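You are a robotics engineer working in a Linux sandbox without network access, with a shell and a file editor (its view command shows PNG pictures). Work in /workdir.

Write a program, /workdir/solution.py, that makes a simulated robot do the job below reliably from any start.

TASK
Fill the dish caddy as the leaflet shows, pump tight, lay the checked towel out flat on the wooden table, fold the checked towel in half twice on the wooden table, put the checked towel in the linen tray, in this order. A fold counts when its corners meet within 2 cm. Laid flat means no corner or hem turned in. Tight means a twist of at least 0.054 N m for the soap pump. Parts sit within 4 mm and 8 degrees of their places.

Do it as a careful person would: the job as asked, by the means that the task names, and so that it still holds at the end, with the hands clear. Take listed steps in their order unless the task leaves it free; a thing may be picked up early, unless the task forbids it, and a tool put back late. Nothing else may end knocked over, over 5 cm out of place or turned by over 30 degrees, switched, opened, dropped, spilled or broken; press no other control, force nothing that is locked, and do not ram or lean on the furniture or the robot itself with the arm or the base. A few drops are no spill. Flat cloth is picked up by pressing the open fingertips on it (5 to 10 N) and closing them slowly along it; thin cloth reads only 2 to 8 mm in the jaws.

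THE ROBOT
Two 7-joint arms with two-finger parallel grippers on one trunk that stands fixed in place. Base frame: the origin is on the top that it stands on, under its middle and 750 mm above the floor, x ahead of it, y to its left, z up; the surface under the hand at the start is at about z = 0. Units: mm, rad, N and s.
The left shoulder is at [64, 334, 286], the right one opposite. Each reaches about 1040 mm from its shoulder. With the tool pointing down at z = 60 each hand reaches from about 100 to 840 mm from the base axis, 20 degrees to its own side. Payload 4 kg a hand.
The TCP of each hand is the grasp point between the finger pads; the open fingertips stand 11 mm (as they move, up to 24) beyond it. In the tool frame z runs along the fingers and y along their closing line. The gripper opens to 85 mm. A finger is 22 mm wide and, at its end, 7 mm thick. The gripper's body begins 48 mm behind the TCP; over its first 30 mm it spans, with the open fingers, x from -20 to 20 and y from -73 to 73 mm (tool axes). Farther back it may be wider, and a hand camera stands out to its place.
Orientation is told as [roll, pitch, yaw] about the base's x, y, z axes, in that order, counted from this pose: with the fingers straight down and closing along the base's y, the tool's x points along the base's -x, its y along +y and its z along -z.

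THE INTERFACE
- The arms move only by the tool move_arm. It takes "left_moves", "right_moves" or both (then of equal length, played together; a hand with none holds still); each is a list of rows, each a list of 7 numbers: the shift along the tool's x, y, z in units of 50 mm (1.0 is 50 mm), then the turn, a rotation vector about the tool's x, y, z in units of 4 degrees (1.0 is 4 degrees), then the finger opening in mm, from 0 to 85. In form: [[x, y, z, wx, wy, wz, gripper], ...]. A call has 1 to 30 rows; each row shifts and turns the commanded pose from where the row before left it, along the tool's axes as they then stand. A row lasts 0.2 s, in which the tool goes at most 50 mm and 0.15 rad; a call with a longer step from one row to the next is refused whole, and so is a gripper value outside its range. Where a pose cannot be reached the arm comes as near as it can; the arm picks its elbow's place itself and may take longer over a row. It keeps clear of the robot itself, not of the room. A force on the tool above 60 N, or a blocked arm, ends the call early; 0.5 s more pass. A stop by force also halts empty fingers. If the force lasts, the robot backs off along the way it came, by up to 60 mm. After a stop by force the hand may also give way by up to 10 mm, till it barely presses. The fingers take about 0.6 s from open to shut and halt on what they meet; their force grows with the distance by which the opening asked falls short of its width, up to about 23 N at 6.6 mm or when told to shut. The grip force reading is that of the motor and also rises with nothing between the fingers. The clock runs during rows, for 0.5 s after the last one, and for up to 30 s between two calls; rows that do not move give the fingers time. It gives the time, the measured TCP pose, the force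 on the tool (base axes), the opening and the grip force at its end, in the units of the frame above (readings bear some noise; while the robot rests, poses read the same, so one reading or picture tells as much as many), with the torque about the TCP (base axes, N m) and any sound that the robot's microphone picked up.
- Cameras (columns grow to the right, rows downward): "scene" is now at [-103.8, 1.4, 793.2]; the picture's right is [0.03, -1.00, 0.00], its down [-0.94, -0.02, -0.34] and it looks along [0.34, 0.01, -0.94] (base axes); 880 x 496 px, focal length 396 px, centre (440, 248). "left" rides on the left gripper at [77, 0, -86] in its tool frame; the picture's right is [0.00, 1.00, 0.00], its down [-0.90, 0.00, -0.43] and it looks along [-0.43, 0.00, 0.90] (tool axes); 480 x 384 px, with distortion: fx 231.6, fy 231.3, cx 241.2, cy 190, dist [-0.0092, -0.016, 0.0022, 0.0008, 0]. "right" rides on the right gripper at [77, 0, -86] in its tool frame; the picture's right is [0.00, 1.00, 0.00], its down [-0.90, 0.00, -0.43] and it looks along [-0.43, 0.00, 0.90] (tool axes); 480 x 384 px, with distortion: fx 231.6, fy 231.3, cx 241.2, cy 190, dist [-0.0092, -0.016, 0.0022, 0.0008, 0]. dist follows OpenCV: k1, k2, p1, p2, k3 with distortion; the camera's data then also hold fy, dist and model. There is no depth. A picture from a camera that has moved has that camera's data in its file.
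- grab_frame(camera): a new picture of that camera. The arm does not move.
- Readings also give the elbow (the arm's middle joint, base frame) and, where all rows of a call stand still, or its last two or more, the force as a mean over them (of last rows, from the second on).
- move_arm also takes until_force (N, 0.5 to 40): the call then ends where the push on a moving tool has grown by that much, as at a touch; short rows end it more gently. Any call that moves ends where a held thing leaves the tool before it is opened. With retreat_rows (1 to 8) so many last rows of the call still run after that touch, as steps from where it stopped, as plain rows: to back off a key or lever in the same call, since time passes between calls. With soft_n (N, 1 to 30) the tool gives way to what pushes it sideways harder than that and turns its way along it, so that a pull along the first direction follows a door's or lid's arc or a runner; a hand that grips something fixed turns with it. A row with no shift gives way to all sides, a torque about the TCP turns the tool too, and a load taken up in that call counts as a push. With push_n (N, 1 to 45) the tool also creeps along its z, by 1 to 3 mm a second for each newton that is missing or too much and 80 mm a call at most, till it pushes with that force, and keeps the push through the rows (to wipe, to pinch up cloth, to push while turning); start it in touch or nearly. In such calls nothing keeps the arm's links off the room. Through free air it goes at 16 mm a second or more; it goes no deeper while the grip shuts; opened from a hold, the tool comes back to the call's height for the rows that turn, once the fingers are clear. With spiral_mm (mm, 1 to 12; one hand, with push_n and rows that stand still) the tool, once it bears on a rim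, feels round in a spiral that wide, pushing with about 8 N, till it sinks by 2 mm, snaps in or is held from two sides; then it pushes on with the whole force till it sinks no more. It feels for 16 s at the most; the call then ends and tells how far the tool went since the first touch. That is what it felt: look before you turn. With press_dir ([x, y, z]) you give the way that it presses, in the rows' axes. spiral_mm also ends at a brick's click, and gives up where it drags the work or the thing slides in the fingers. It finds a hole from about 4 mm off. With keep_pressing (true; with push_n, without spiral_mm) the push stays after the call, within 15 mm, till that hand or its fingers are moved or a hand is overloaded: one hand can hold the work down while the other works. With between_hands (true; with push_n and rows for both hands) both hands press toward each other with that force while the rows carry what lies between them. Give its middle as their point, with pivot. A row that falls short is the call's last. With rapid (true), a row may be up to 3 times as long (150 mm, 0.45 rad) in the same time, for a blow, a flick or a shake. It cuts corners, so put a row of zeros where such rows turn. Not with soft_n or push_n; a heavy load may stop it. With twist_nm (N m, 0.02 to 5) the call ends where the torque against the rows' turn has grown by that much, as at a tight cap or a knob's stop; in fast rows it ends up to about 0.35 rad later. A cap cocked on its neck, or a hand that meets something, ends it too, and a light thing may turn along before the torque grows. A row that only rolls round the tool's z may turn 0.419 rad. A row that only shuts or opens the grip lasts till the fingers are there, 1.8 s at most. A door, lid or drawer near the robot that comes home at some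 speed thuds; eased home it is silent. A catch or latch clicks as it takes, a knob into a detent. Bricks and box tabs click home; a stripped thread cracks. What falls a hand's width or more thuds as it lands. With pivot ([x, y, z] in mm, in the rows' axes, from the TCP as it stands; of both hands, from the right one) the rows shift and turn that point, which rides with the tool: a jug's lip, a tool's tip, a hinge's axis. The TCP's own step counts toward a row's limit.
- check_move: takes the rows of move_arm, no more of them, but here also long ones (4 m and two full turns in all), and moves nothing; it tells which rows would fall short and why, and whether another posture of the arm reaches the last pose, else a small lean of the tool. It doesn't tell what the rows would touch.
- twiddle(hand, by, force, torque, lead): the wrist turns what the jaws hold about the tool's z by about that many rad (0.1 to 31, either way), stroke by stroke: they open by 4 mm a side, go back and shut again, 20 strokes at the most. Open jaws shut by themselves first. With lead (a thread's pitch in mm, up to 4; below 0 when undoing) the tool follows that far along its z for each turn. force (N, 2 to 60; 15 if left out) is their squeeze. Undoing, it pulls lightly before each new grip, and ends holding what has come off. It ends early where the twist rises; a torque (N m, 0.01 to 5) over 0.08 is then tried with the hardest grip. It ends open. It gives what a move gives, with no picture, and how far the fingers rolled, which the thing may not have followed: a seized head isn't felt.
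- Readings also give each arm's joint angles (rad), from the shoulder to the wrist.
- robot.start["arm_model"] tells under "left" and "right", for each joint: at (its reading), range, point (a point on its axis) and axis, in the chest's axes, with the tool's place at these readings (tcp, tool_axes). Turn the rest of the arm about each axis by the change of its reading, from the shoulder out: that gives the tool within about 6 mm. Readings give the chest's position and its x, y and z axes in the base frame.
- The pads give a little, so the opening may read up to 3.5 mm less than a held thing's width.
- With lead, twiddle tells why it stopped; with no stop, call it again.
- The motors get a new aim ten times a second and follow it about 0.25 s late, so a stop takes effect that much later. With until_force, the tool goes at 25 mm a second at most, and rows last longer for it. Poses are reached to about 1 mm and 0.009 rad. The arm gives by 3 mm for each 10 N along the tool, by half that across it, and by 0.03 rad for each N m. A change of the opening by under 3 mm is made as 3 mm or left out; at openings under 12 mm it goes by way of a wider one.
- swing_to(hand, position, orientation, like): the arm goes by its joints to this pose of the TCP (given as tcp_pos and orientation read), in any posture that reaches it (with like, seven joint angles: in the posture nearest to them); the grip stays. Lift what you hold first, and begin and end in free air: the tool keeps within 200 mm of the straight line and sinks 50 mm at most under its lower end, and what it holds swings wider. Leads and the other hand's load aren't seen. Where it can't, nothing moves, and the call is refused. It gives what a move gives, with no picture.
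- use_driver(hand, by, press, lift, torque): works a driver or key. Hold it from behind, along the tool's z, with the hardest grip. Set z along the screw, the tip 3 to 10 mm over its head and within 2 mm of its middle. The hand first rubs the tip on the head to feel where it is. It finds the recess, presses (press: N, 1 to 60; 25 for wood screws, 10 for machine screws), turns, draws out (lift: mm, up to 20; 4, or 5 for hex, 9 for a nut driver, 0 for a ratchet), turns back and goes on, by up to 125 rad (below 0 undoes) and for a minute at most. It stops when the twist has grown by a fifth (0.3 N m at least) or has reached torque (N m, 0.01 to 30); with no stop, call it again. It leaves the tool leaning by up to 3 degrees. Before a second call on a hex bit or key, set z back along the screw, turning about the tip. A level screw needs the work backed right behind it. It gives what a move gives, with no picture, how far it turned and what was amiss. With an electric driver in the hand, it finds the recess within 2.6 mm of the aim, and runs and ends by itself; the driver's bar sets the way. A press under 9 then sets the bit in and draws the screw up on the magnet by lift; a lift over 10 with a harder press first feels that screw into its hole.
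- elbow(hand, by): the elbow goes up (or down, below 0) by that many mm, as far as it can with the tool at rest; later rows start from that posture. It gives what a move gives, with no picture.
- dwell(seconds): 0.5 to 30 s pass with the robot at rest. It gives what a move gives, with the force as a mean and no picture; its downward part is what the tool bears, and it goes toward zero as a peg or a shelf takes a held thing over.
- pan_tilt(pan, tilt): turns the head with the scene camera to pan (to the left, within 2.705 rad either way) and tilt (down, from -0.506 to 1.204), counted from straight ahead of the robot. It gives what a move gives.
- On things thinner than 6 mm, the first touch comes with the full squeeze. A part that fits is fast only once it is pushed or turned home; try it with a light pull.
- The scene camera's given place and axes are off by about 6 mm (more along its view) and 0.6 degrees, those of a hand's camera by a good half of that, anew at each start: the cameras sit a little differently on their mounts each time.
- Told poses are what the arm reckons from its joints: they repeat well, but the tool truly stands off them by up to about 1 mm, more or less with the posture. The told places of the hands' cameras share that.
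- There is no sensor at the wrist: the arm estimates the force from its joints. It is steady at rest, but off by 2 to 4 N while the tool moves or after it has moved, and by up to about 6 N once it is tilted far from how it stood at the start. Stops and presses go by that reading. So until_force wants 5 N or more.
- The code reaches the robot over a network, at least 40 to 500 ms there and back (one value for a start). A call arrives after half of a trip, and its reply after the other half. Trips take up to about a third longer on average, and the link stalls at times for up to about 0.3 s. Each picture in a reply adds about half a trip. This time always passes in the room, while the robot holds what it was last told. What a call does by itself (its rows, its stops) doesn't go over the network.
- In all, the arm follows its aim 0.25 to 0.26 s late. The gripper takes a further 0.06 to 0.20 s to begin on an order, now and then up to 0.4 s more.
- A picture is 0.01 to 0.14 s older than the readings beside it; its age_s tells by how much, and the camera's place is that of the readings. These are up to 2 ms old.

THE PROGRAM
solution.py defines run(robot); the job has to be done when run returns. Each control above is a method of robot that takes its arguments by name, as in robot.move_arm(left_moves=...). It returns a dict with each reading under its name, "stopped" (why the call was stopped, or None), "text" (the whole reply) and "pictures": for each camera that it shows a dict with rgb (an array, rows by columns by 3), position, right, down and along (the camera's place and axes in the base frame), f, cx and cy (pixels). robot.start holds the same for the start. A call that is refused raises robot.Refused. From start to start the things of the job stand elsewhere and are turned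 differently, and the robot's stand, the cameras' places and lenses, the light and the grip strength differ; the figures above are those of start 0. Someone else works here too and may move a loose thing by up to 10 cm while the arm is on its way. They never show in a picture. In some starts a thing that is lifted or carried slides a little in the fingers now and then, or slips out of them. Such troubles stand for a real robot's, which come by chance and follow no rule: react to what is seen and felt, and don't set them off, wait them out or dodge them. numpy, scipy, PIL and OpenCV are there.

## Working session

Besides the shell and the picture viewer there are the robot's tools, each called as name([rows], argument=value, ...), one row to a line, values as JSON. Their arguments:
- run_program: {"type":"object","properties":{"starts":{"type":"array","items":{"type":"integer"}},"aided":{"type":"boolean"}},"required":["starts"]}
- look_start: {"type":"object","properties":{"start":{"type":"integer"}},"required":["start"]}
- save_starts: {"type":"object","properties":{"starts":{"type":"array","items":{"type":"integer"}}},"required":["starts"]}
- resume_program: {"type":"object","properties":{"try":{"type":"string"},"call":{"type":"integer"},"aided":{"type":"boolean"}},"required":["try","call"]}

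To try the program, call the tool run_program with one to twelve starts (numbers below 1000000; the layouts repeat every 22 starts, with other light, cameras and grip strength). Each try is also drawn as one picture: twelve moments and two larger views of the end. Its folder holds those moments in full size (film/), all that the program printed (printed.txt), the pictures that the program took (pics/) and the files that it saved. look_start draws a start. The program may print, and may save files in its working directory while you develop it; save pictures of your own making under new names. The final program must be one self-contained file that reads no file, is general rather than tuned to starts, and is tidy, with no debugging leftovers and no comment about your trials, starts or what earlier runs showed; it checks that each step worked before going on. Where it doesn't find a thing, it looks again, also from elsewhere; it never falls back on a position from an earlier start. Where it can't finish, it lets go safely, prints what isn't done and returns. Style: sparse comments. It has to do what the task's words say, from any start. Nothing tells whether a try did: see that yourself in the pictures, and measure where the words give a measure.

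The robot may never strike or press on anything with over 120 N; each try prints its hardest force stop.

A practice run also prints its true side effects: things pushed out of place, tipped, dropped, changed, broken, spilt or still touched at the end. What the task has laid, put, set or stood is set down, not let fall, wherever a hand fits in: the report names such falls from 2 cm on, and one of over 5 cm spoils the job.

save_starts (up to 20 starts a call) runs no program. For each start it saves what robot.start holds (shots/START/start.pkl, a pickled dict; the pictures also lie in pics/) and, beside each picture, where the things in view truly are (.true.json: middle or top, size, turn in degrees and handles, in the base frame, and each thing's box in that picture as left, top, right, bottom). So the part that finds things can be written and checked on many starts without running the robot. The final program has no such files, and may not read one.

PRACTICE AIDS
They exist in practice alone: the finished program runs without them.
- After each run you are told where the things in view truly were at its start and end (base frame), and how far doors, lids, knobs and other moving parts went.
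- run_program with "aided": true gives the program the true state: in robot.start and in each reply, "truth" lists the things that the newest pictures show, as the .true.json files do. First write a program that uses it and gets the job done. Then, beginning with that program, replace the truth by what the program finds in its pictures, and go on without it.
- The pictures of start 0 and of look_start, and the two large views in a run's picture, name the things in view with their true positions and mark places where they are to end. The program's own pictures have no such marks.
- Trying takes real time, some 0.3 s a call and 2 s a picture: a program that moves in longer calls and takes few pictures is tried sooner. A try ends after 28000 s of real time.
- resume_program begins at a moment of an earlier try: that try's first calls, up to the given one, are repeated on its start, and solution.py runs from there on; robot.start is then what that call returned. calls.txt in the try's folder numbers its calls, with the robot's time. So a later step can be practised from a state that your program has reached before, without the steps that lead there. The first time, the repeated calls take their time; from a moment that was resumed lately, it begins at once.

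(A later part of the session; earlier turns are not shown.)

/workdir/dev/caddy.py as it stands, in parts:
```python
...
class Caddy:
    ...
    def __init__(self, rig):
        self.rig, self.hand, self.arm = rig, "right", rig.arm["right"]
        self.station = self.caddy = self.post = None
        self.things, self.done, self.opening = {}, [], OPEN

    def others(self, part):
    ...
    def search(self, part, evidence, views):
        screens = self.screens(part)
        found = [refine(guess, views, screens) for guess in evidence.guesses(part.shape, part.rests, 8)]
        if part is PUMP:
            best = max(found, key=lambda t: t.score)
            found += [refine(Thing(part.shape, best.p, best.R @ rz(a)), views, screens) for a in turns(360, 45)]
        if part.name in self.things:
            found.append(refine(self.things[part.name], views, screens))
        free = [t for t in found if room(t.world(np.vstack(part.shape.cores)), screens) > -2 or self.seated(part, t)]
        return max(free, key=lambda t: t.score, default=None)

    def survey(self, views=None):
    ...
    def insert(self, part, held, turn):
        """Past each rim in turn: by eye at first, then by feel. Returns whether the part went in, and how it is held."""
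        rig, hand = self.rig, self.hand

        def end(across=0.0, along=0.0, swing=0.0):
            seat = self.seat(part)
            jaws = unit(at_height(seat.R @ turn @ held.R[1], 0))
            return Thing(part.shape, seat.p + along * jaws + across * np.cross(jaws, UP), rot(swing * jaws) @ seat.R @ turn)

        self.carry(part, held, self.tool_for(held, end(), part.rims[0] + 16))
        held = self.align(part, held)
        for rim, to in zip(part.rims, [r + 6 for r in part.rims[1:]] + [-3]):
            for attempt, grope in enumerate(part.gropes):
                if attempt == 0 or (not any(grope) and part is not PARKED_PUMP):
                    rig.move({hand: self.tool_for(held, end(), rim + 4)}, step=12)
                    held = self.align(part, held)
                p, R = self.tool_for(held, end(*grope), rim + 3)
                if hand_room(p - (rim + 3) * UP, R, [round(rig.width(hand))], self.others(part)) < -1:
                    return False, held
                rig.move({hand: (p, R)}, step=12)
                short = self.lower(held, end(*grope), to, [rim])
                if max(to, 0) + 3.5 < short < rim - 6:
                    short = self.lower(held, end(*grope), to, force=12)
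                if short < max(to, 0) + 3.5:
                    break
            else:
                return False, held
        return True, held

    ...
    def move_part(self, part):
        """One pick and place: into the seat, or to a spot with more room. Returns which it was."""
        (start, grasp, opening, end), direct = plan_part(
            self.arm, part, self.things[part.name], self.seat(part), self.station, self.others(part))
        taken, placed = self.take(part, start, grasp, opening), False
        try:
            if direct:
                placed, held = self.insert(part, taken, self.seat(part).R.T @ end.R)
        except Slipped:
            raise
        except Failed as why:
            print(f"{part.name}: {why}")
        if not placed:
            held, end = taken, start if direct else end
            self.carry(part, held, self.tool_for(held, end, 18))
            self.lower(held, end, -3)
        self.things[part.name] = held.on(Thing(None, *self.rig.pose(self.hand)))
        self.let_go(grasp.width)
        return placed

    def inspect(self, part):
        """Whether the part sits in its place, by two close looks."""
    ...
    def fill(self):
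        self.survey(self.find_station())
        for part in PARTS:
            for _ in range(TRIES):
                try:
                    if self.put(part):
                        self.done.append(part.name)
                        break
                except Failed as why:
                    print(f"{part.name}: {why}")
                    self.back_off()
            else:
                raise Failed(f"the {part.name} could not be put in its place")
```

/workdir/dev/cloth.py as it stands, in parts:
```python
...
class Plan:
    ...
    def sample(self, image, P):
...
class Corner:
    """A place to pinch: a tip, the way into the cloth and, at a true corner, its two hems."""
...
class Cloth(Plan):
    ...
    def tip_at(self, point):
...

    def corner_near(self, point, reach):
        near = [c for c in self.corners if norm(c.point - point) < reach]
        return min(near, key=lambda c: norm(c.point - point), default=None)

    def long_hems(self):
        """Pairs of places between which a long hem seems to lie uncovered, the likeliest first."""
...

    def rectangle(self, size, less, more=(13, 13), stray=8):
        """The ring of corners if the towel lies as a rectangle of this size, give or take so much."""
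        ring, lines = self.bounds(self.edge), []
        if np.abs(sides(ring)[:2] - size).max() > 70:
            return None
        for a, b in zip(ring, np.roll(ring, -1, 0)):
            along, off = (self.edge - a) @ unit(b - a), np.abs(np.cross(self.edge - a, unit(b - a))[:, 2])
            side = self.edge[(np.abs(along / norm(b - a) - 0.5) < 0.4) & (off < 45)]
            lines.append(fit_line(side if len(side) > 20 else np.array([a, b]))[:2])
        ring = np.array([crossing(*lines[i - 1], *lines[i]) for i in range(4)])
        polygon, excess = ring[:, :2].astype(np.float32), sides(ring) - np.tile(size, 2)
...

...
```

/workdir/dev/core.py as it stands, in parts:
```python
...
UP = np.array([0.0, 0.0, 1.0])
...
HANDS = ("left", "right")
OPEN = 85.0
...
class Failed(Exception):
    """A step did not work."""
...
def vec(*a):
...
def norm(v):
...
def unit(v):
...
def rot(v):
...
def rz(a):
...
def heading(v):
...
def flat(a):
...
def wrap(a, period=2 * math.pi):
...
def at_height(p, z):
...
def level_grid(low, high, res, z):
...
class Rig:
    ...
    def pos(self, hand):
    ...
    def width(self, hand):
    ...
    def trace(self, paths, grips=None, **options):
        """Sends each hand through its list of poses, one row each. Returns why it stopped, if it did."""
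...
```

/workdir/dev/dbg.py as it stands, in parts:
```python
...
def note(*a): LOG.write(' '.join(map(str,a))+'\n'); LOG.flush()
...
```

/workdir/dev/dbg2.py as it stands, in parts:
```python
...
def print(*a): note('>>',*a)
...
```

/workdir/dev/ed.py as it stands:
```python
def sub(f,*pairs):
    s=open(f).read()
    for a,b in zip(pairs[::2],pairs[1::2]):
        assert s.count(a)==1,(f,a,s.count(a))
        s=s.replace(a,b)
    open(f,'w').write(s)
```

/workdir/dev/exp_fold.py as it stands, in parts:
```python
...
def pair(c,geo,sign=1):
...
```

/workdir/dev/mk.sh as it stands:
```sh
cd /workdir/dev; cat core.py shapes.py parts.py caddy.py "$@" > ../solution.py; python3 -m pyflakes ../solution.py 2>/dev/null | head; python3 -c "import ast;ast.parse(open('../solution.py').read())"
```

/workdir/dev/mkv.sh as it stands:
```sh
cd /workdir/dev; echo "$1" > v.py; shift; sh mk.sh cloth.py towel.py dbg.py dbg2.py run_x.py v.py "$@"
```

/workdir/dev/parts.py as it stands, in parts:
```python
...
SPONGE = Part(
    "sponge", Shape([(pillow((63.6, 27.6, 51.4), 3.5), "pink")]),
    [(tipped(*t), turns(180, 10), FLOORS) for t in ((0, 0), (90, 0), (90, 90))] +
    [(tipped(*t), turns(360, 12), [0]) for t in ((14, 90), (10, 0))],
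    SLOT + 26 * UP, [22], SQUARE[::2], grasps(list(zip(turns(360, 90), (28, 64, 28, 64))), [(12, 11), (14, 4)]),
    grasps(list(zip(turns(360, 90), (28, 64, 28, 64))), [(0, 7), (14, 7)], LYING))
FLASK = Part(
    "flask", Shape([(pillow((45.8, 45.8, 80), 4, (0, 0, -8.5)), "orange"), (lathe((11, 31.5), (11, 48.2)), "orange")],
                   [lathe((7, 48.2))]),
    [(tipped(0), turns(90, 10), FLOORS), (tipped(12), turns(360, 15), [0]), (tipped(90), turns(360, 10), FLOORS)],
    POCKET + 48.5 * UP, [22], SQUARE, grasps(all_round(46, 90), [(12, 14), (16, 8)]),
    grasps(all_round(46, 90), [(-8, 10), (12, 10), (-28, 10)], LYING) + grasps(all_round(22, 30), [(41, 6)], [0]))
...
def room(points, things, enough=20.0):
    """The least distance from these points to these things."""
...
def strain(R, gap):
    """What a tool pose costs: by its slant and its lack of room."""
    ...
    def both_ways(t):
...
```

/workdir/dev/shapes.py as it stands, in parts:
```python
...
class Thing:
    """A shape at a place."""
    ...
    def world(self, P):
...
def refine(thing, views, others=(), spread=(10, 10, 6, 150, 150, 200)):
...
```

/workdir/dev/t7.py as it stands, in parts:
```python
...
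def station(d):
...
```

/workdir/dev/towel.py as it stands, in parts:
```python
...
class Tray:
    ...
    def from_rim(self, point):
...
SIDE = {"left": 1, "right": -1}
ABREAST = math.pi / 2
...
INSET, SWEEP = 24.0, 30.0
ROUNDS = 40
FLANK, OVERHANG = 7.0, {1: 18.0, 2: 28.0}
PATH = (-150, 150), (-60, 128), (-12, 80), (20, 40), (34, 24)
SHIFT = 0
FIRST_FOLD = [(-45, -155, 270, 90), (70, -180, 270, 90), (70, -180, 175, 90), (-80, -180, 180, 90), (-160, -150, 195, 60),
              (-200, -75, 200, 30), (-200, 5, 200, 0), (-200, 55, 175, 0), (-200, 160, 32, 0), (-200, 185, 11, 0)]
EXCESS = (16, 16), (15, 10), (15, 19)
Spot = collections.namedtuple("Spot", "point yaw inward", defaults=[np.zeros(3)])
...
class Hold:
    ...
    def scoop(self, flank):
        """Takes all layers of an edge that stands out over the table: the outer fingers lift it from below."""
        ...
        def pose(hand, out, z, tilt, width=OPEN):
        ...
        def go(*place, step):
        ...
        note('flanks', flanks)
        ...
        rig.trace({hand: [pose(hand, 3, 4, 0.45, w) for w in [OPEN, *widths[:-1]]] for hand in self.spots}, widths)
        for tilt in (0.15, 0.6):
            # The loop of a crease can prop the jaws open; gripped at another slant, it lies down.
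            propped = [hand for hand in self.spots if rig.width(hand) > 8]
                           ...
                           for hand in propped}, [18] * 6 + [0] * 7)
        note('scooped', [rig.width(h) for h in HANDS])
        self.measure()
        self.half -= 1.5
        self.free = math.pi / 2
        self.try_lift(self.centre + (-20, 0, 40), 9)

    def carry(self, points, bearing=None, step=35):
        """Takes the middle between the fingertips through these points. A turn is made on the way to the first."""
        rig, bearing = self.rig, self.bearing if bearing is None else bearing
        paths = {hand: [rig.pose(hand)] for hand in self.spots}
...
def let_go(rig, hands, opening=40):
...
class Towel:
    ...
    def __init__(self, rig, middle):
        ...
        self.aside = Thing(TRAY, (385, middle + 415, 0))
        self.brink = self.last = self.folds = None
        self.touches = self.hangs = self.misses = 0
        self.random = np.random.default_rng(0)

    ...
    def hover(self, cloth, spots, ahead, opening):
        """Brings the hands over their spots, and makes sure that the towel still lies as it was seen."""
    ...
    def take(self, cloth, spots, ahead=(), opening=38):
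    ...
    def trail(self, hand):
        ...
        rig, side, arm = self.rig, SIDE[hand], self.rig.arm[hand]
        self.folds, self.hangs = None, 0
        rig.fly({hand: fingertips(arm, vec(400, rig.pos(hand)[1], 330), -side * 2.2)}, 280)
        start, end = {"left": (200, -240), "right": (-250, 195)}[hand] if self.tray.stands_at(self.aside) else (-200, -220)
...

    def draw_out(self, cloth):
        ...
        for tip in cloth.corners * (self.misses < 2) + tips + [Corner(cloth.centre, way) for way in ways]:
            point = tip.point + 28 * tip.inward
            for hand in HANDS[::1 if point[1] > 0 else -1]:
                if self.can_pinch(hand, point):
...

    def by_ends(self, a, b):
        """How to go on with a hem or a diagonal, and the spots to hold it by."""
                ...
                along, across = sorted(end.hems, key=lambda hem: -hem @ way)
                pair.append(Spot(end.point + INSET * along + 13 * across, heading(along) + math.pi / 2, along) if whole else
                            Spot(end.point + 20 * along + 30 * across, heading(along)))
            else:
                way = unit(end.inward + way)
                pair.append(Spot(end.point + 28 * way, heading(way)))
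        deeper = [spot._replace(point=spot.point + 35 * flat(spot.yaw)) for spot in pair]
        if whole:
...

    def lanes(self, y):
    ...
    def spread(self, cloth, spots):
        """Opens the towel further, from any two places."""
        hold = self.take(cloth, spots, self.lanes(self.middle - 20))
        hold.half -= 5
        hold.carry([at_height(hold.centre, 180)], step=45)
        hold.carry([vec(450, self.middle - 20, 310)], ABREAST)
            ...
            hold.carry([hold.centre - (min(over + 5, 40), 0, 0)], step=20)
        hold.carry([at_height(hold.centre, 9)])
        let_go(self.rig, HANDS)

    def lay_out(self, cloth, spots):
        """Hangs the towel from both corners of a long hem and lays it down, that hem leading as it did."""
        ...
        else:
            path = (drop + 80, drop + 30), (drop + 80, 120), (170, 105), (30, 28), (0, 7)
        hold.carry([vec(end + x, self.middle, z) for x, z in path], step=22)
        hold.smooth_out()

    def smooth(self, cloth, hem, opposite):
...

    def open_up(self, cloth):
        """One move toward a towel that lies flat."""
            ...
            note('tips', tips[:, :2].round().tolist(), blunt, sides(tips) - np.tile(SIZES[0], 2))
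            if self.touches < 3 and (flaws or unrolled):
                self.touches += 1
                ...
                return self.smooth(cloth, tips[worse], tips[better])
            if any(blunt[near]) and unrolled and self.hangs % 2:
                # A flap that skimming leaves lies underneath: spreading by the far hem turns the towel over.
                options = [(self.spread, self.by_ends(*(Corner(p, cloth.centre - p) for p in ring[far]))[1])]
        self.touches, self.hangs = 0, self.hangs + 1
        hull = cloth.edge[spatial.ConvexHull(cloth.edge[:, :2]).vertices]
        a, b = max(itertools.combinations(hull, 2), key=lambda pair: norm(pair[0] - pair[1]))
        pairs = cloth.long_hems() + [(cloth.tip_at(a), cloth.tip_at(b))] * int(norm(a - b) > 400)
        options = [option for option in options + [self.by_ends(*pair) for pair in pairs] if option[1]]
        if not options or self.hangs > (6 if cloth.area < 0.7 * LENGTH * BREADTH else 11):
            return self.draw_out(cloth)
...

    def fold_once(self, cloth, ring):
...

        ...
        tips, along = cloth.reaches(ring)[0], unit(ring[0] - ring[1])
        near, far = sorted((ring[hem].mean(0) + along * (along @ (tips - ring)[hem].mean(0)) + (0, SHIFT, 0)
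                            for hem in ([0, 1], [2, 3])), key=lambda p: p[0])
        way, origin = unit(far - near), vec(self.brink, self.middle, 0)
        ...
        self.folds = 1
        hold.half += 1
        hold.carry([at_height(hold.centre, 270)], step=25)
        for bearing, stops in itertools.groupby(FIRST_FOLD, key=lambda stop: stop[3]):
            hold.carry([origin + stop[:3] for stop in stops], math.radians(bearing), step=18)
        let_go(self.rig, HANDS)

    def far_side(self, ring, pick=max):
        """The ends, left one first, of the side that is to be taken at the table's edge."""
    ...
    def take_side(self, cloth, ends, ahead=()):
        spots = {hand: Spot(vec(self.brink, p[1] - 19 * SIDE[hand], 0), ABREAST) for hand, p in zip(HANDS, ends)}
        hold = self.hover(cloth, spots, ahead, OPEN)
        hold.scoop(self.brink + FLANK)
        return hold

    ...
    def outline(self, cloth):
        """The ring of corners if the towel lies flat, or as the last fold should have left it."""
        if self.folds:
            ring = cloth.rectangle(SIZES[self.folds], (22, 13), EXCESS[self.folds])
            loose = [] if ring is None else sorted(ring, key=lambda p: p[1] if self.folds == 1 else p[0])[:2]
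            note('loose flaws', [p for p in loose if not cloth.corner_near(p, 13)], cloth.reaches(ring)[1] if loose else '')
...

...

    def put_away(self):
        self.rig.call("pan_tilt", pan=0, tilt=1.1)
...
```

```bash
cd /workdir; cat > dev/t32.py <<'E'
import sys,glob,re,numpy as np,collections
R=collections.defaultdict(list)
for d in sorted(sum([glob.glob(f'/workdir/runs/{r}*') for r in sys.argv[1:]],[])):
    ev=[];see=None
    try: L=open(d+'/log.txt').read().split('\n')
    except: continue
    for l in L:
        m=re.match(r'see #(\d+) t(\d+) a([\d.]+) (\[.*?\])( TRUE (\[\[.*?\]\]))?',l)
        if m: see=(float(m[3]),eval(m[4]),np.array(eval(m[6])) if m[6] else None)
        elif re.match(r'>> \w+ #',l): ev.append(dict(n=l.split()[1],see=see,bad=False,P=None))
        elif l.startswith('>> towel') and ev: ev[-1]['bad']=True
        elif l.startswith('pinch') and ev: ev[-1]['P']=np.array(re.findall(r'\[ *(-?\d+)\. +(-?\d+)\.\]',l),float)
    for p,e,n in zip([None]+ev,ev,ev[1:]):
        if e['n'] in('spread','lay_out') and not e['bad'] and e['P'] is not None and e['see']:
            k=sum(any(np.linalg.norm(q-c)<48 for c in np.array(e['see'][1]).reshape(-1,2)) for q in e['P'])
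            rep=p and p['n']=='spread' and not p['bad'] and e['P'][:,0].max()<370 and abs(e['P'][0,0]-e['P'][1,0])<70
            key=(e['n'],'far' if e['P'][:,0].mean()>400 else 'near') if e['n']=='lay_out' else (e['n'],'rep' if rep else 'new',k,'free%d'%(len(e['see'][1])>k))
            R[key].append('%d>%d%s'%(100*e['see'][0],100*n['see'][0],{'lay_out':'L','fold_once':'F','smooth':'m','skim':'k','draw_out':'D'}.get(n['n'],'')))
for k in sorted(R): print(k,' '.join(R[k]))
E
python3 dev/t32.py 08[5-9] 09
```

```text
Traceback (most recent call last):
  File "/workdir/dev/t32.py", line 9, in <module>
    if m: see=(float(m[3]),eval(m[4]),np.array(eval(m[6])) if m[6] else None)
                           ~~~~^^^^^^
  File "<string>", line 1
    [[529, -81]
    ^
SyntaxError: '[' was never closed
```

```bash
cd /workdir; sed -i 's|a(\[\\d.\]+) (\\\[.\*?\\\])( TRUE|a([\\d.]+) (\\[\\]\|\\[\\[.*?\\]\\])( TRUE|' dev/t32.py; grep -n "re.match(r'see" dev/t32.py; python3 dev/t32.py 08[5-9] 09
```

```text
8:        m=re.match(r'see #(\d+) t(\d+) a([\d.]+) (\[\]|\[\[.*?\]\])( TRUE (\[\[.*?\]\]))?',l)
('lay_out', 'far') 78>100F 77>99 100>101F 56>99m 89>100L 100>100L 100>100L 100>100L 100>100L 100>100L 100>100L 100>99L 99>99L 73>100m 87>101F 59>100F 88>97k 83>101F 87>97k 96>98k 88>101k 64>100F 80>100F 84>99m 72>94L 94>98m 85>91L 86>94L 94>96k 86>99m 89>101k 75>101k 93>101F 82>99k 84>100m 83>101F 90>101F
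('lay_out', 'near') 91>96L 91>86L
('spread', 'new', 0, 'free0') 30>54D 47>54 31>39 39>73L 42>82 34>54D 34>56 27>41 37>60 36>47 32>59 34>54D 30>47 49>85L 35>53 33>50 40>62 38>54 36>42 30>60
('spread', 'new', 0, 'free1') 35>63 41>98k 35>59L 28>46 59>96k 40>85 47>28D 56>83L
('spread', 'new', 1, 'free0') 36>43 43>55 26>54 63>61 61>56L 32>59 41>56 46>43 30>57D 47>54 48>32 28>56 43>55 33>46 42>53 31>45 45>84L 60>90L
('spread', 'new', 1, 'free1') 55>46 54>45 39>78L 54>77L 59>89L 56>88k 54>87L 56>88L 45>50 50>97k 46>80L 56>67 78>81 44>72L 53>46 46>86L 39>47 47>91L 51>82L 54>43 53>96m 42>56
('spread', 'new', 2, 'free0') 85>78
('spread', 'new', 2, 'free1') 99>91D 52>48 52>68
('spread', 'rep', 0, 'free1') 56>56 43>83L 32>45 41>46 47>57 67>81L 47>44 50>47 47>43 43>46 46>46 46>42D 42>42 42>51
('spread', 'rep', 1, 'free1') 62>42
```

```bash
cd /workdir/dev; python3 - <<'E'
from ed import sub
sub('cloth.py','''    def corner_near(self, point, reach):''','''    def farthest(self, point):
        return self.edge[np.argmax(np.linalg.norm(self.edge - point, axis=1))]

    def footing(self, point, yaw, margin):
        """The nearest place at which both fingertips come down so far inside the outline."""
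        inside = ndimage.distance_transform_edt(self.mask) * self.res
        near, across = point + level_grid((-42, -42), (43, 43), 3, 0).reshape(-1, 3), 22 * flat(yaw + math.pi / 2)
        depth = np.minimum(self.sample(inside, near + across), self.sample(inside, near - across))
        return near[np.argmax(7 * np.minimum(depth, margin) - np.linalg.norm(near - point, axis=1))]

    def corner_near(self, point, reach):''',
'''def rectangle(self, size, less, more=(13, 13), stray=8):''','''def rectangle(self, size, less, more, stray):''')
sub('towel.py',
'''ROUNDS = 40''','''ROUNDS = 110''',
'''SHIFT = 0
''','''SKEW = 0.03
STAGES = "laying the towel flat", "its first fold", "its second fold", "putting it in the tray"
''',
'''EXCESS = (16, 16), (15, 10), (15, 19)''','''EXCESS = (16, 16), (20, 10), (15, 19)''',
'''        self.brink = self.last = self.folds = None
        self.touches = self.hangs = self.misses = 0
''','''        self.brink = self.last = self.folds = self.led = None
        self.touches = self.hangs = self.misses = 0
''',
'''        self.folds, self.hangs = None, 0
''','''        self.folds, self.led, self.hangs = None, None, 0
''',
'''            point = tip.point + 28 * tip.inward
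''','''            point = cloth.footing(tip.point + 28 * tip.inward, heading(tip.inward), 4 * self.misses)
''',
'''    def by_ends(self, a, b):''','''    def by_ends(self, cloth, a, b):''',
'''                pair.append(Spot(end.point + INSET * along + 13 * across, heading(along) + math.pi / 2, along) if whole else
                            Spot(end.point + 20 * along + 30 * across, heading(along)))
            else:
                way = unit(end.inward + way)
                pair.append(Spot(end.point + 28 * way, heading(way)))
''','''                point = end.point + 4 * min(self.misses, 2) * (along + across / 2)
                pair.append(Spot(point + INSET * along + 13 * across, heading(along) + math.pi / 2, along) if whole else
                            Spot(point + 20 * along + 30 * across, heading(along)))
            else:
                way = unit(end.inward + way)
                pair.append(Spot(cloth.footing(end.point + 28 * way, heading(way), 5 + 5 * self.misses), heading(way)))
''',
'''        hold.carry([at_height(hold.centre, 9)])
        let_go(self.rig, HANDS)
''','''        hold.carry([at_height(hold.centre, 9)])
        self.led = [self.rig.pos(hand) for hand in HANDS]
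        let_go(self.rig, HANDS)
''',
'''        hold.carry([vec(end + x, self.middle, z) for x, z in path], step=22)
''','''        hold.carry([vec(end + x, self.middle, z) for x, z in path], step=22)
        self.led, self.landed = None, way > 0
''',
'''        hold = self.take(cloth, spots, self.lanes(self.middle - 20))
''','''        hold = self.take(cloth, spots, self.lanes(self.middle - 20))
        self.landed = False
''',
'''        self.random = np''','''        self.landed = False
        self.random = np''',
'''            if self.touches < 3 and (flaws or unrolled):''','''            roomy = ring[:, 0].min() > 135 and all(self.tray.from_rim(p) > 30 for p in ring)
            if self.touches < 3 and roomy and (flaws or unrolled):''',
'''            if any(blunt[near]) and unrolled and self.hangs % 2:
                # A flap that skimming leaves lies underneath: spreading by the far hem turns the towel over.
                options = [(self.spread, self.by_ends(*(Corner(p, cloth.centre - p) for p in ring[far]))[1])]
        self.touches, self.hangs = 0, self.hangs + 1
        hull = cloth.edge[spatial.ConvexHull(cloth.edge[:, :2]).vertices]
        a, b = max(itertools.combinations(hull, 2), key=lambda pair: norm(pair[0] - pair[1]))
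        pairs = cloth.long_hems() + [(cloth.tip_at(a), cloth.tip_at(b))] * int(norm(a - b) > 400)
        options = [option for option in options + [self.by_ends(*pair) for pair in pairs] if option[1]]
''','''            if self.landed and (any(blunt[near]) or not unrolled):
                # That hem curls under as it lands: spreading by the other one turns the towel over.
                options = [self.by_ends(cloth, *(Corner(p, cloth.centre - p) for p in ring[far]))]
        self.touches, self.hangs = 0, self.hangs + 1
        hull = cloth.edge[spatial.ConvexHull(cloth.edge[:, :2]).vertices]
        widest = max(itertools.combinations(hull, 2), key=lambda pair: norm(pair[0] - pair[1]))
        spans = [(corner, cloth.tip_at(cloth.farthest(corner.point))) for corner in cloth.corners]
        spans = sorted(spans, key=lambda pair: -norm(pair[0].point - pair[1].point)) + [[*map(cloth.tip_at, widest)]]
        pairs = cloth.long_hems() + [(a, b) for a, b in spans if norm(a.point - b.point) > (360 if a.hems else 400)]
        options += [self.by_ends(cloth, *pair) for pair in pairs if not self.repeats(*pair)]
        options = [option for option in options if option[1]]
''',
'''    def open_up(self, cloth):''','''    def repeats(self, *ends):
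        """Whether these are just the places that the towel was last spread by."""
        return bool(self.led) and all(not end.hems and min(norm((end.point - p)[:2]) for p in self.led) < 85 for end in ends)

    def open_up(self, cloth):''',
''' + (0, SHIFT, 0)
''','''
''',
'''        hold.half += 1
        hold.carry([at_height(hold.centre, 270)], step=25)
''','''        hold.half += 1
        # A slight twist while the halves still lie takes the shear out of the weave, and lets the upper half fall short.
        square = hold.bearing + wrap(heading(along + unit(ring[3] - ring[2])) - ABREAST - hold.bearing, math.pi)
        note('skew %.3f turn %.3f' % (SKEW, square + SKEW - hold.bearing))
        hold.carry([hold.centre] * 3, square + SKEW)
        hold.carry([at_height(hold.centre, 270)], step=25)
''',
'''EXCESS[self.folds])
''','''EXCESS[self.folds], 11)
''',
'''        for tilt in (0.15, 0.6):
''','''        for tilt in (0.15, 0.6, 0.0):
''',
'''        note('scooped', [rig.width(h) for h in HANDS])
''','''        note('scooped', [rig.width(h) for h in HANDS])
        if not all(1 < rig.width(hand) < 9 for hand in self.spots):
            with contextlib.suppress(Slipped):
                rig.trace({hand: [pose(hand, 3, 4, 0.45, w) for w in (0, 10, 30, 50, 70, OPEN)] for hand in self.spots},
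                          [15, 35, 55, 70, OPEN, OPEN])
            rig.grip.update(dict.fromkeys(self.spots, OPEN))
            go(40, 4, 0.45, step=10)
            raise Failed("the fingers did not close on the cloth")
''',
'''        spots = {hand: Spot(vec(self.brink, p[1] - 19 * SIDE[hand], 0), ABREAST) for hand, p in zip(HANDS, ends)}
        hold = self.hover(cloth, spots, ahead, OPEN)
        hold.scoop(self.brink + FLANK)
''','''        inset = 19 + 9 * (self.misses % 3)
        spots = {hand: Spot(vec(self.brink, p[1] - inset * SIDE[hand], 0), ABREAST) for hand, p in zip(HANDS, ends)}
        hold = self.hover(cloth, spots, ahead, OPEN)
        self.misses += 1
        hold.scoop(self.brink + FLANK)
        self.misses = 0
''',
'''    def put_away(self):''','''    def undone(self):
        return list(STAGES[0 if self.folds is None else self.folds + 1:])

    def put_away(self):''')
E
grep -n "Moved" *.py | grep -v "_v[0-9]\|old\|exp_\|base0"; cat parts.py
```

```text
# ---------------------------------------------------------------- the caddy and its parts

def turns(period, step):
    return np.radians(np.arange(0, period, step))


def tipped(degrees, roll=0):
    return rot([0, math.radians(degrees), 0]) @ rz(math.radians(roll))


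RING, SLOT, POCKET = vec(0, -64.5, 14), vec(0, -4.3, 14), vec(0, 67.9, 14)
FLOORS = (0, 8)
HOLE = vec(130, 75, 70)
BOARD_SOLIDS = [(box((320, 220, 8), (105.4, 0, 4)), "grey"), (box((24, 24, 62), HOLE - 31 * UP), "grey")]
POST = Shape(BOARD_SOLIDS[1:], [lathe((3.5, 0), middle=HOLE, sides=12)], spacing=2)
CADDY_SOLIDS = [(box((78, 126.5, 28), (0, 35.75, 22)), "cream"), (box((78, 71.5, 6), (0, -63.25, 11)), "cream"),
                (lathe((32.3, 0), (32.3, 13.8), middle=RING), "cream")]
OPENINGS = [frame((67, 31), SLOT + 22 * UP), frame((48.2, 48.2), POCKET + 22 * UP), lathe((28.3, 13.8), middle=RING)]
BOARD, CADDY, STATION = Shape(BOARD_SOLIDS), Shape(CADDY_SOLIDS, OPENINGS), Shape(BOARD_SOLIDS + CADDY_SOLIDS, OPENINGS)
# What stands round the board: the leaflet behind the caddy, the wall and the table.
SURROUNDINGS = Shape([(np.vstack([box((250, 520, 0), (-190, -90, 0)), box((60, 520, 0), (-240, -90, 280))]), None),
                      (box((900, 20, 900), (100, -365, 450)), None), (box((1200, 1200, 20), (100, 0, -10)), None)],
                     spacing=500)


Grasp = collections.namedtuple("Grasp", "p R width rank")


def grasps(sides, holds, leans=range(-60, 61, 10)):
    """Tool poses in a part's frame, from (heading, width there) and (height between the pads, tips beyond it)."""
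    return [Grasp(height * UP + (beyond - tip_length(width)) * R[:, 2], R, width, rank)
            for yaw, width in sides for lean in leans for R in [down(yaw, math.radians(lean))]
            for rank, (height, beyond) in enumerate(holds)]


def all_round(width, step=15):
    return [(a, width) for a in turns(360, step)]


# rests: (axes, turns about the vertical, heights of the floor); rims: how far above its seat it may catch;
# alike: turns that leave a seated part the same; shoves: more grasps, for moving it to where there is room.
# gropes: where to feel for the opening, as mm across and along the jaws' line and a swing about that line.
RINGS = [(0, 0), (0, 0), (1.3, 0), (-1.3, 0), (0, 1.2), (0, -1.2), (0, 0), (2.5, 0), (-2.5, 0), (1.2, 1.2), (-1.2, -1.2),
         (-1.2, 1.2), (1.2, -1.2), (0, 0), (3.7, 0), (-3.7, 0), (0, 2.4), (0, -2.4)]
SWINGS = [(0, along, 0.014 * k) for along, n in ((0, 6), (0.8, 3), (-0.8, 3)) for k in sorted(range(-n, n + 1), key=abs)]
Part = collections.namedtuple("Part", "name shape rests seat rims alike grasps shoves gropes", defaults=[RINGS])
ROUND = [rz(a) for a in turns(360, 15)]
SQUARE = [rz(a) for a in turns(360, 90)]
LYING = (-105, -90, 90, 105)
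CUP = Part(
    "drip cup", Shape([(lathe((27.2, -15), (27.7, 15.4)), "grey")], [lathe((25.3, 15.4))]),
    [(tipped(0), [0], FLOORS), (tipped(15), turns(360, 45), [0]), (tipped(90), turns(360, 15), FLOORS)],
    RING + 15 * UP, [14], ROUND, grasps(all_round(55), [(8, 5), (12, 2)]), grasps(all_round(55), [(0, 8)], LYING))
BRUSH = Part(
    "palm brush", Shape([(lathe((21.2, -33), (21.2, -10.5)), "wood"), (lathe((22, -10.5), (22, 0)), "wood"),
                         (lathe((9.5, 0), (15.6, 14), (16, 27), (10, 33)), "wood")]),
    [(tipped(0), [0], FLOORS), (tipped(19), turns(360, 30), [0]), (tipped(90), turns(360, 15), FLOORS)],
    RING + 37 * UP, [26], ROUND, grasps(all_round(32), [(21, 11), (21, 6)]), grasps(all_round(44), [(-8, 8)], LYING))
SPONGE = Part(
    "sponge", Shape([(pillow((63.6, 27.6, 51.4), 3.5), "pink")]),
    [(tipped(*t), turns(180, 10), FLOORS) for t in ((0, 0), (90, 0), (90, 90))] +
    [(tipped(*t), turns(360, 12), [0]) for t in ((14, 90), (10, 0))],
    SLOT + 26 * UP, [22], SQUARE[::2], grasps(list(zip(turns(360, 90), (28, 64, 28, 64))), [(12, 11), (14, 4)]),
    grasps(list(zip(turns(360, 90), (28, 64, 28, 64))), [(0, 7), (14, 7)], LYING))
FLASK = Part(
    "flask", Shape([(pillow((45.8, 45.8, 80), 4, (0, 0, -8.5)), "orange"), (lathe((11, 31.5), (11, 48.2)), "orange")],
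                   [lathe((7, 48.2))]),
    [(tipped(0), turns(90, 10), FLOORS), (tipped(12), turns(360, 15), [0]), (tipped(90), turns(360, 10), FLOORS)],
    POCKET + 48.5 * UP, [22], SQUARE, grasps(all_round(46, 90), [(12, 14), (16, 8)]),
    grasps(all_round(46, 90), [(-8, 10), (12, 10), (-28, 10)], LYING) + grasps(all_round(22, 30), [(41, 6)], [0]))
PUMP_TOP = [lathe((14.7, -8.8), (14.7, 8.8), sides=20), lathe((4.2, 8.8), (4.2, 25.3), sides=12),
            lathe((8.6, 25.3), (8.6, 34.7), sides=16), box((24, 6, 6), (20, 0, 31))]
STANDING_PUMP = Shape([(solid, "slate") for solid in PUMP_TOP])
PUMP = Part(
    "pump", Shape([*((solid, "black") for solid in PUMP_TOP), (lathe((2.7, -68.5), (2.7, -8.8), sides=12), "white")]),
    [(tipped(t, roll), turns(360, 8), FLOORS) for t in (80, 92, 113) for roll in (-70, 70)] +
    [(tipped(90, 180), turns(360, 8), FLOORS)],
    POCKET + 100 * UP, [65, 6], [rz(-0.07)], grasps(all_round(30, 10), [(0, 7), (0, 4)], (0, 20, 30, 40, 50, 60)),
    grasps(all_round(30, 10), [(0, 6), (-8, 6), (8, 6)], (-115, -90, -70, 70, 90, 115)) +
    grasps(all_round(5, 10), [(-23, 6), (-33, 6), (-45, 6), (-58, 6)], (-115, -90, 90, 115)))
# A lying pump is first stood in the post on the board, to be taken from above.
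PARKED_PUMP = PUMP._replace(seat=HOLE + 8.8 * UP, rims=[60], alike=ROUND, gropes=SWINGS)
PARTS = CUP, BRUSH, SPONGE, FLASK, PUMP


@functools.lru_cache(maxsize=None)
def hand_cloud(width):
    """Points on the fingers, palm, camera and wrist."""
    fine = [Shape([(block, None)], spacing=5 if i < 2 else 9).point for i, block in enumerate(hand_blocks(width))]
    camera = Shape([(box((62, 50, 50), (69, 0, -98)), None)], spacing=9).point
    wrist = lathe(*((44 if z > -170 else 52, z) for z in range(-95, -360, -22)), sides=16)
    return np.vstack([*fine, camera, wrist])


def room(points, things, enough=20.0):
    """The least distance from these points to these things."""
    least = enough
    for thing in things:
        low, high = thing.shape.corners.min(0) - enough, thing.shape.corners.max(0) + enough
        own = thing.own(points)
        near = np.all((own > low) & (own < high), 1)
        if near.any():
            least = min(least, float(thing.distance(points[near]).min()))
    return least


def hand_room(p, R, widths, things):
    """The room round a hand that comes along its fingers to this pose, and opens or shuts there."""
    stages = [(0, w) for w in widths] + [(back, max(widths)) for back in (20, 45)]
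    return room(np.vstack([p + (hand_cloud(w) - back * UP) @ R.T for back, w in stages]), things)


def eye(target, yaw, distance, slant=0.0):
    """The tool's pose that shows the target in the clear part of its picture, `slant` off the vertical."""
    R = down(yaw, slant - 0.18)
    return target - distance * (flat(yaw) * math.sin(slant) - UP * math.cos(slant)) - R @ LENS, R


def strain(R, gap):
    """What a tool pose costs: by its slant and its lack of room."""
    slant = 1 + R[2, 2]
    return slant + 4 * slant ** 2 + 4 * R[2, 1] ** 2 + 3 * math.exp(-gap / 2.5)


def awkward(arm, p, R):
    """A cost for leaning the hand so that the wrist comes round the shoulder, where the elbow sinks."""
    return 3 * max(R[:, 2] @ flat(heading(p - arm.point[0])), 0) + 2 * max(R[1, 2], 0) * (p[0] < 330)


def plan(arm, choices, starts, ends, others):
    """The best way to bring a part from where it is to one of the ends: (start, grasp, opening, end), or None."""
    options = []
    for start, grasp in itertools.product(starts, choices):
        p, R = start.world(grasp.p), start.R @ grasp.R
        if R[2, 2] > -0.4 or abs(R[2, 1]) > 0.3 or room(p + hand_cloud(grasp.width + 5) @ R.T, [start]) < 1:
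            continue
        for opening, cost in ((grasp.width + 18, 0), (grasp.width + 9, 0.4)):
            gap = hand_room(p, R, (grasp.width, opening), others)
            if gap > 1.5:
                cost += strain(R, gap) + 0.3 * grasp.rank + (grasp.width < 10)
                options += [(cost + strain(S, 20) + 0.08 * abs(spin_between(R, S)) + 4 * max(S[2, 0], 0),
                             start, grasp, opening, end)
                            for end in ends for S in [end.R @ grasp.R] if S[2, 2] < -0.45 and S[2, 0] < 0.45]
                break

    @functools.lru_cache(maxsize=None)
    def reaches(*pose):
        p, R = vec(*pose[:3]), np.reshape(pose[3:], (3, 3))
        return all(arm.solve(p + offset, R)[1] > 0.07 for offset in (0, 70 * UP, -70 * R[:, 2]))

    best = math.inf, None
    for cost, start, grasp, opening, end in sorted(options, key=lambda o: o[0]):
        if cost > best[0] - 0.3:
            break
        poses = [(thing.world(grasp.p), thing.R @ grasp.R) for thing in (start, end)]
        if all(reaches(*p.round(), *R.round(3).flat) for p, R in poses):
            gap = hand_room(*poses[1], (grasp.width, grasp.width + 10), others)
            cost += 1.5 * math.exp(-gap / 2.5) + sum(awkward(arm, *pose) for pose in poses)
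            if gap > 1.5 and cost < best[0]:
                best = cost, (start, grasp, opening, end)
    return best[1]


def plan_part(arm, part, thing, seat, station, others):
    """A plan into the seat or, failing that, to a free spot on the board from which there is one."""
    def both_ways(t):
        return [t, Thing(t.shape, t.p, t.R @ tipped(180))] if part is SPONGE else [t]

    seats = [Thing(part.shape, seat.p, seat.R @ turn) for turn in part.alike]
    direct = plan(arm, part.grasps, both_ways(thing), seats, others)
    if direct:
        return direct, True
    axis = thing.R[:, 2]
    level = rot(unit(np.cross(UP, axis)) * ((thing.tilt() > 0.8) * math.pi / 2 - thing.tilt())) @ thing.R
    spots = [station.world((x, y, 8)) for x in (200, 160, 120) for y in (-45, -15, 15)]
    for spot, yaw in itertools.product(sorted(spots, key=lambda s: -room(s[None] + 20 * UP, others[3:], 110))[:3],
                                       (0.7, 1.2, -1.4, 2.4, -2.4)):
        R = rz(yaw - heading(axis)) @ level
        end = Thing(part.shape, spot - UP * (part.shape.corners @ R[2]).min(), R)
        if room(end.world(part.shape.point), others[3:]) > 10 and plan(arm, part.grasps, both_ways(end), seats, others):
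            shove = plan(arm, part.grasps + part.shoves, [thing], [end], others)
            if shove:
                return shove, False
    raise Failed(f"there is no room to take the {part.name}")
```

```bash
cd /workdir; for d in $(ls -d runs/*_start9 runs/*_start6); do grep -l "^took" $d/log.txt; done; f=$(grep -l "^took" runs/*_start9/log.txt | tail -1); grep -v "^lower\|^align" $f | cut -c1-190 | sed -n 1,60p
```

```text
runs/029_start6/log.txt
runs/029_start9/log.txt
runs/030_start6/log.txt
runs/030_start9/log.txt
station [ 258.4 -558.9   -0. ] t0 s0.58 [-1.5  0.5 -2.2  5.7 -3.8 -4.7]
found flask [ 501.8 -528.5   56.6] t0 s0.61
found sponge [ 373.8 -706.7   15. ] t93 s0.77
found pump [ 439.  -534.7   22.7] t90 s0.71
found drip cup [ 455.4 -679.    21.1] t14 s0.64
found palm brush [ 502.7 -450.4   40.4] t0 s0.61
EMPTY 36.7 36.300000000000004 0.0
found flask [ 502.  -528.5   56.7] t0 s0.61
found sponge [ 374.1 -706.8   14.9] t93 s0.74
found pump [ 439.2 -534.8   22.9] t90 s0.70
found drip cup [ 454.7 -762.8   14.9] t1 s0.58
found palm brush [ 502.9 -450.5   40.6] t1 s0.62
took #49 drip cup w 54.7 29.0 held [ 1.2 -0.  20.9] [-142.7  109.6    0. ]
inspect #67 drip cup True [ 258.5 -624.2   29.9] t0 s0.58 [-0.  -0.9  0.9] yaw -0 caddy [ 258.7 -558.9    0. ] -0.1
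took #78 palm brush w 31.7 29.1 held [ 0.1  0.1 33.4] [-90.3 155.6  -0.4]
inspect #94 palm brush True [ 257.9 -622.9   52.7] t0 s0.65 [-0.6  0.5  1.7] yaw -0 caddy [ 258.7 -558.9    0. ] -0.1
took #104 sponge w 44.8 6.2 held [-0.2  0.  10.2] [-69.7 -69.1  69.2]
found flask [ 501.9 -528.6   56.8] t0 s0.61
found sponge [ 454.7 -603.8   23.9] t97 s0.74
found pump [ 439.1 -534.7   23.3] t90 s0.71
took #129 sponge w 43.9 6.1 held [-0.7  0.  11.1] [-69.2 -68.9  69.1]
  #141 t268 elbow {'hand': 'right', 'by': 206.37} r[ 398.  -651.8  158.8] F[-0.7 -0.7  0. ] w85.1/0.0 
took #148 sponge w 38.3 15.9 held [ 8.6  0.1 24.5] [-104.4 -104.3   37.9]grep: runs/010_start9/log.txt: No such file or directory
grep: runs/011_start9/log.txt: No such file or directory
grep: runs/012_start9/log.txt: No such file or directory
grep: runs/013_start9/log.txt: No such file or directory
```

```bash
cd /workdir/dev; cp parts.py parts_v1.py; cp caddy.py caddy_v1.py; python3 - <<'E'
from ed import sub
sub('parts.py',
'''def plan(arm, choices, starts, ends, others):
    """The best way to bring a part from where it is to one of the ends: (start, grasp, opening, end), or None."""
''','''def plan(arm, choices, starts, ends, others, failed=(), least=1.5):
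    """The best way to bring a part from where it is to one of the ends: (start, grasp, opening, end), or None.

    Tool axes like those that have failed are avoided.
    """
''',
'''            if gap > 1.5:
                cost += strain(R, gap) + 0.3 * grasp.rank + (grasp.width < 10)
''','''            if gap > least:
                cost += strain(R, gap) + 0.3 * grasp.rank + (grasp.width < 10)
                cost += 1.5 * sum(R[:, 2] @ F[:, 2] > 0.96 and abs(R[:, 1] @ F[:, 1]) > 0.93 for F in failed)
''',
'''def plan_part(arm, part, thing, seat, station, others):''','''def plan_part(arm, part, thing, seat, station, others, failed):''',
'''    direct = plan(arm, part.grasps, both_ways(thing), seats, others)
    if direct:
        return direct, True
''','''    direct = plan(arm, part.grasps, both_ways(thing), seats, others, failed)
    if direct and len(failed) < 3:
        return direct, True
''',
'''    spots = [station.world((x, y, 8)) for x in (200, 160, 120) for y in (-45, -15, 15)]
    for spot, yaw in itertools.product(sorted(spots, key=lambda s: -room(s[None] + 20 * UP, others[3:], 110))[:3],
                                       (0.7, 1.2, -1.4, 2.4, -2.4)):
        R = rz(yaw - heading(axis)) @ level
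        end = Thing(part.shape, spot - UP * (part.shape.corners @ R[2]).min(), R)
        if room(end.world(part.shape.point), others[3:]) > 10 and plan(arm, part.grasps, both_ways(end), seats, others):
            shove = plan(arm, part.grasps + part.shoves, [thing], [end], others)
            if shove:
                return shove, False
    raise''','''    spots = [station.world((x, y, 8)) for x in (200, 160, 120) for y in (-70, -42, -14, 15)]
    spots = sorted((s for s in spots if norm((s - thing.p)[:2]) > 20), key=lambda s: -room(s[None] + 20 * UP, others[3:], 110))
    for least, spot, yaw in itertools.product((4.5, 1.5), spots[:3], (0.7, 1.2, -1.4, 2.4, -2.4)):
        R = rz(yaw - heading(axis)) @ level
        end = Thing(part.shape, spot - UP * (part.shape.corners @ R[2]).min(), R)
        if room(end.world(part.shape.point), others[3:]) > 10 and plan(arm, part.grasps, both_ways(end), seats, others, (), least):
            shove = plan(arm, part.grasps + part.shoves, [thing], [end], others, failed)
            if shove:
                return shove, False
    if direct:
        return direct, True
    raise''')
sub('caddy.py',
'''        self.things, self.done, self.opening = {}, [], OPEN
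''','''        self.things, self.done, self.failed, self.opening = {}, [], [], OPEN
''',
'''        return max(free, key=lambda t: t.score, default=None)
''','''        best = max(free, key=lambda t: t.score, default=None)
        if best and part in (SPONGE, FLASK):
            face = max((*best.R.T, *-best.R.T), key=lambda way: way[2])
            level = refine(Thing(part.shape, best.p, rot(np.cross(face, UP)) @ best.R), views, screens, (4, 4, 4, 1, 1, 60))
            return level if face[2] > 0.98 and level.score > best.score - 0.05 else best
        return best
''',
'''        with contextlib.suppress(Slipped):
            rig.trace({self.hand: [rig.pose(self.hand)] * 3}, [firm] * 3)
''','''        for rows in (3, 1):
            with contextlib.suppress(Slipped):
                rig.trace({self.hand: [rig.pose(self.hand)] * rows}, [firm] * rows)
''',
'''self.others(part)) < -1:''','''self.others(part)) < -3:''',
'''self.station, self.others(part))
        taken, placed''','''self.station, self.others(part), self.failed)
        self.failed.append(start.R @ grasp.R)
        taken, placed''',
'''        self.let_go(grasp.width)
''','''        self.let_go(grasp.width)
        if placed or not direct:
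            self.failed = []
''',
'''                        self.done.append(part.name)
''','''                        self.done.append(part.name)
                        self.failed = []
''')
E
grep -n "def refine" -A22 shapes.py; grep -n "class Thing" -A32 shapes.py
```

```text
197:def refine(thing, views, others=(), spread=(10, 10, 6, 150, 150, 200)):
198-    return settle(thing.nudged, spread, views, others)
199-
200-
201-class Evidence:
202-    """The edges and tones of several pictures, gathered in a block of space over the table."""
203-
204-    STOREY, WAYS = 4.0, 8
205-
206-    def __init__(self, views, low, high, tones, res=2.5, top=108):
207-        self.low, self.res = vec(*low[:2], 0), res
208-        self.grid = level_grid(low, high, res, 0)
209-        levels = np.arange(0, top, self.STOREY)
210-        self.edges = np.zeros((len(levels), self.WAYS, *self.grid.shape[:2]), np.float32)
211-        self.tones = {tone: np.zeros_like(self.edges[:, 0]) for tone in tones}
212-        for k, z in enumerate(levels):
213-            count = np.zeros(self.grid.shape[:2], np.float32)
214-            for view in views:
215-                uv, seen = view.project(self.grid + z * UP), view.sees(self.grid + z * UP)
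216-                shades = pick(features(view)["shades"], uv)
217-                gx, gy = (g / (cv2.blur(shades[..., 0], (5, 5))[..., None] + 15) for g in np.gradient(shades, axis=(0, 1)))
218-                xx, yy, xy = ((a * b).sum(2) for a, b in ((gx, gx), (gy, gy), (gx, gy)))
219-                for way in range(self.WAYS):
48:class Thing:
49-    """A shape at a place."""
50-
51-    def __init__(self, shape, p=(0, 0, 0), R=np.eye(3)):
52-        self.shape, self.p, self.R, self.score = shape, np.array(p, float), R, 0.0
53-
54-    def world(self, P):
55-        return self.p + np.asarray(P) @ self.R.T
56-
57-    def own(self, P):
58-        return (P - self.p) @ self.R
59-
60-    def nudged(self, x):
61-        return Thing(self.shape, self.p + x[:3], rot(x[3:6] / 1000) @ self.R)
62-
63-    def on(self, frame):
64-        return Thing(self.shape, frame.world(self.p), frame.R @ self.R)
65-
66-    def within(self, frame):
67-        return Thing(self.shape, frame.own(self.p), frame.R.T @ self.R)
68-
69-    def tilt(self):
70-        return math.acos(np.clip(self.R[2, 2], -1, 1))
71-
72-    def distance(self, P):
73-        P = self.own(P)
74-        return np.min([(P @ planes[:, :3].T + planes[:, 3]).max(-1) for planes in self.shape.planes], 0)
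75-
76-    def hides(self, P, eye):
77-        P, eye, hidden = self.own(P), self.own(eye), np.zeros(len(P), bool)
78-        for planes in self.shape.planes:
79-            start = P @ planes[:, :3].T + planes[:, 3] + 0.15
80-            slope = (eye - P) @ planes[:, :3].T + 1e-9
```

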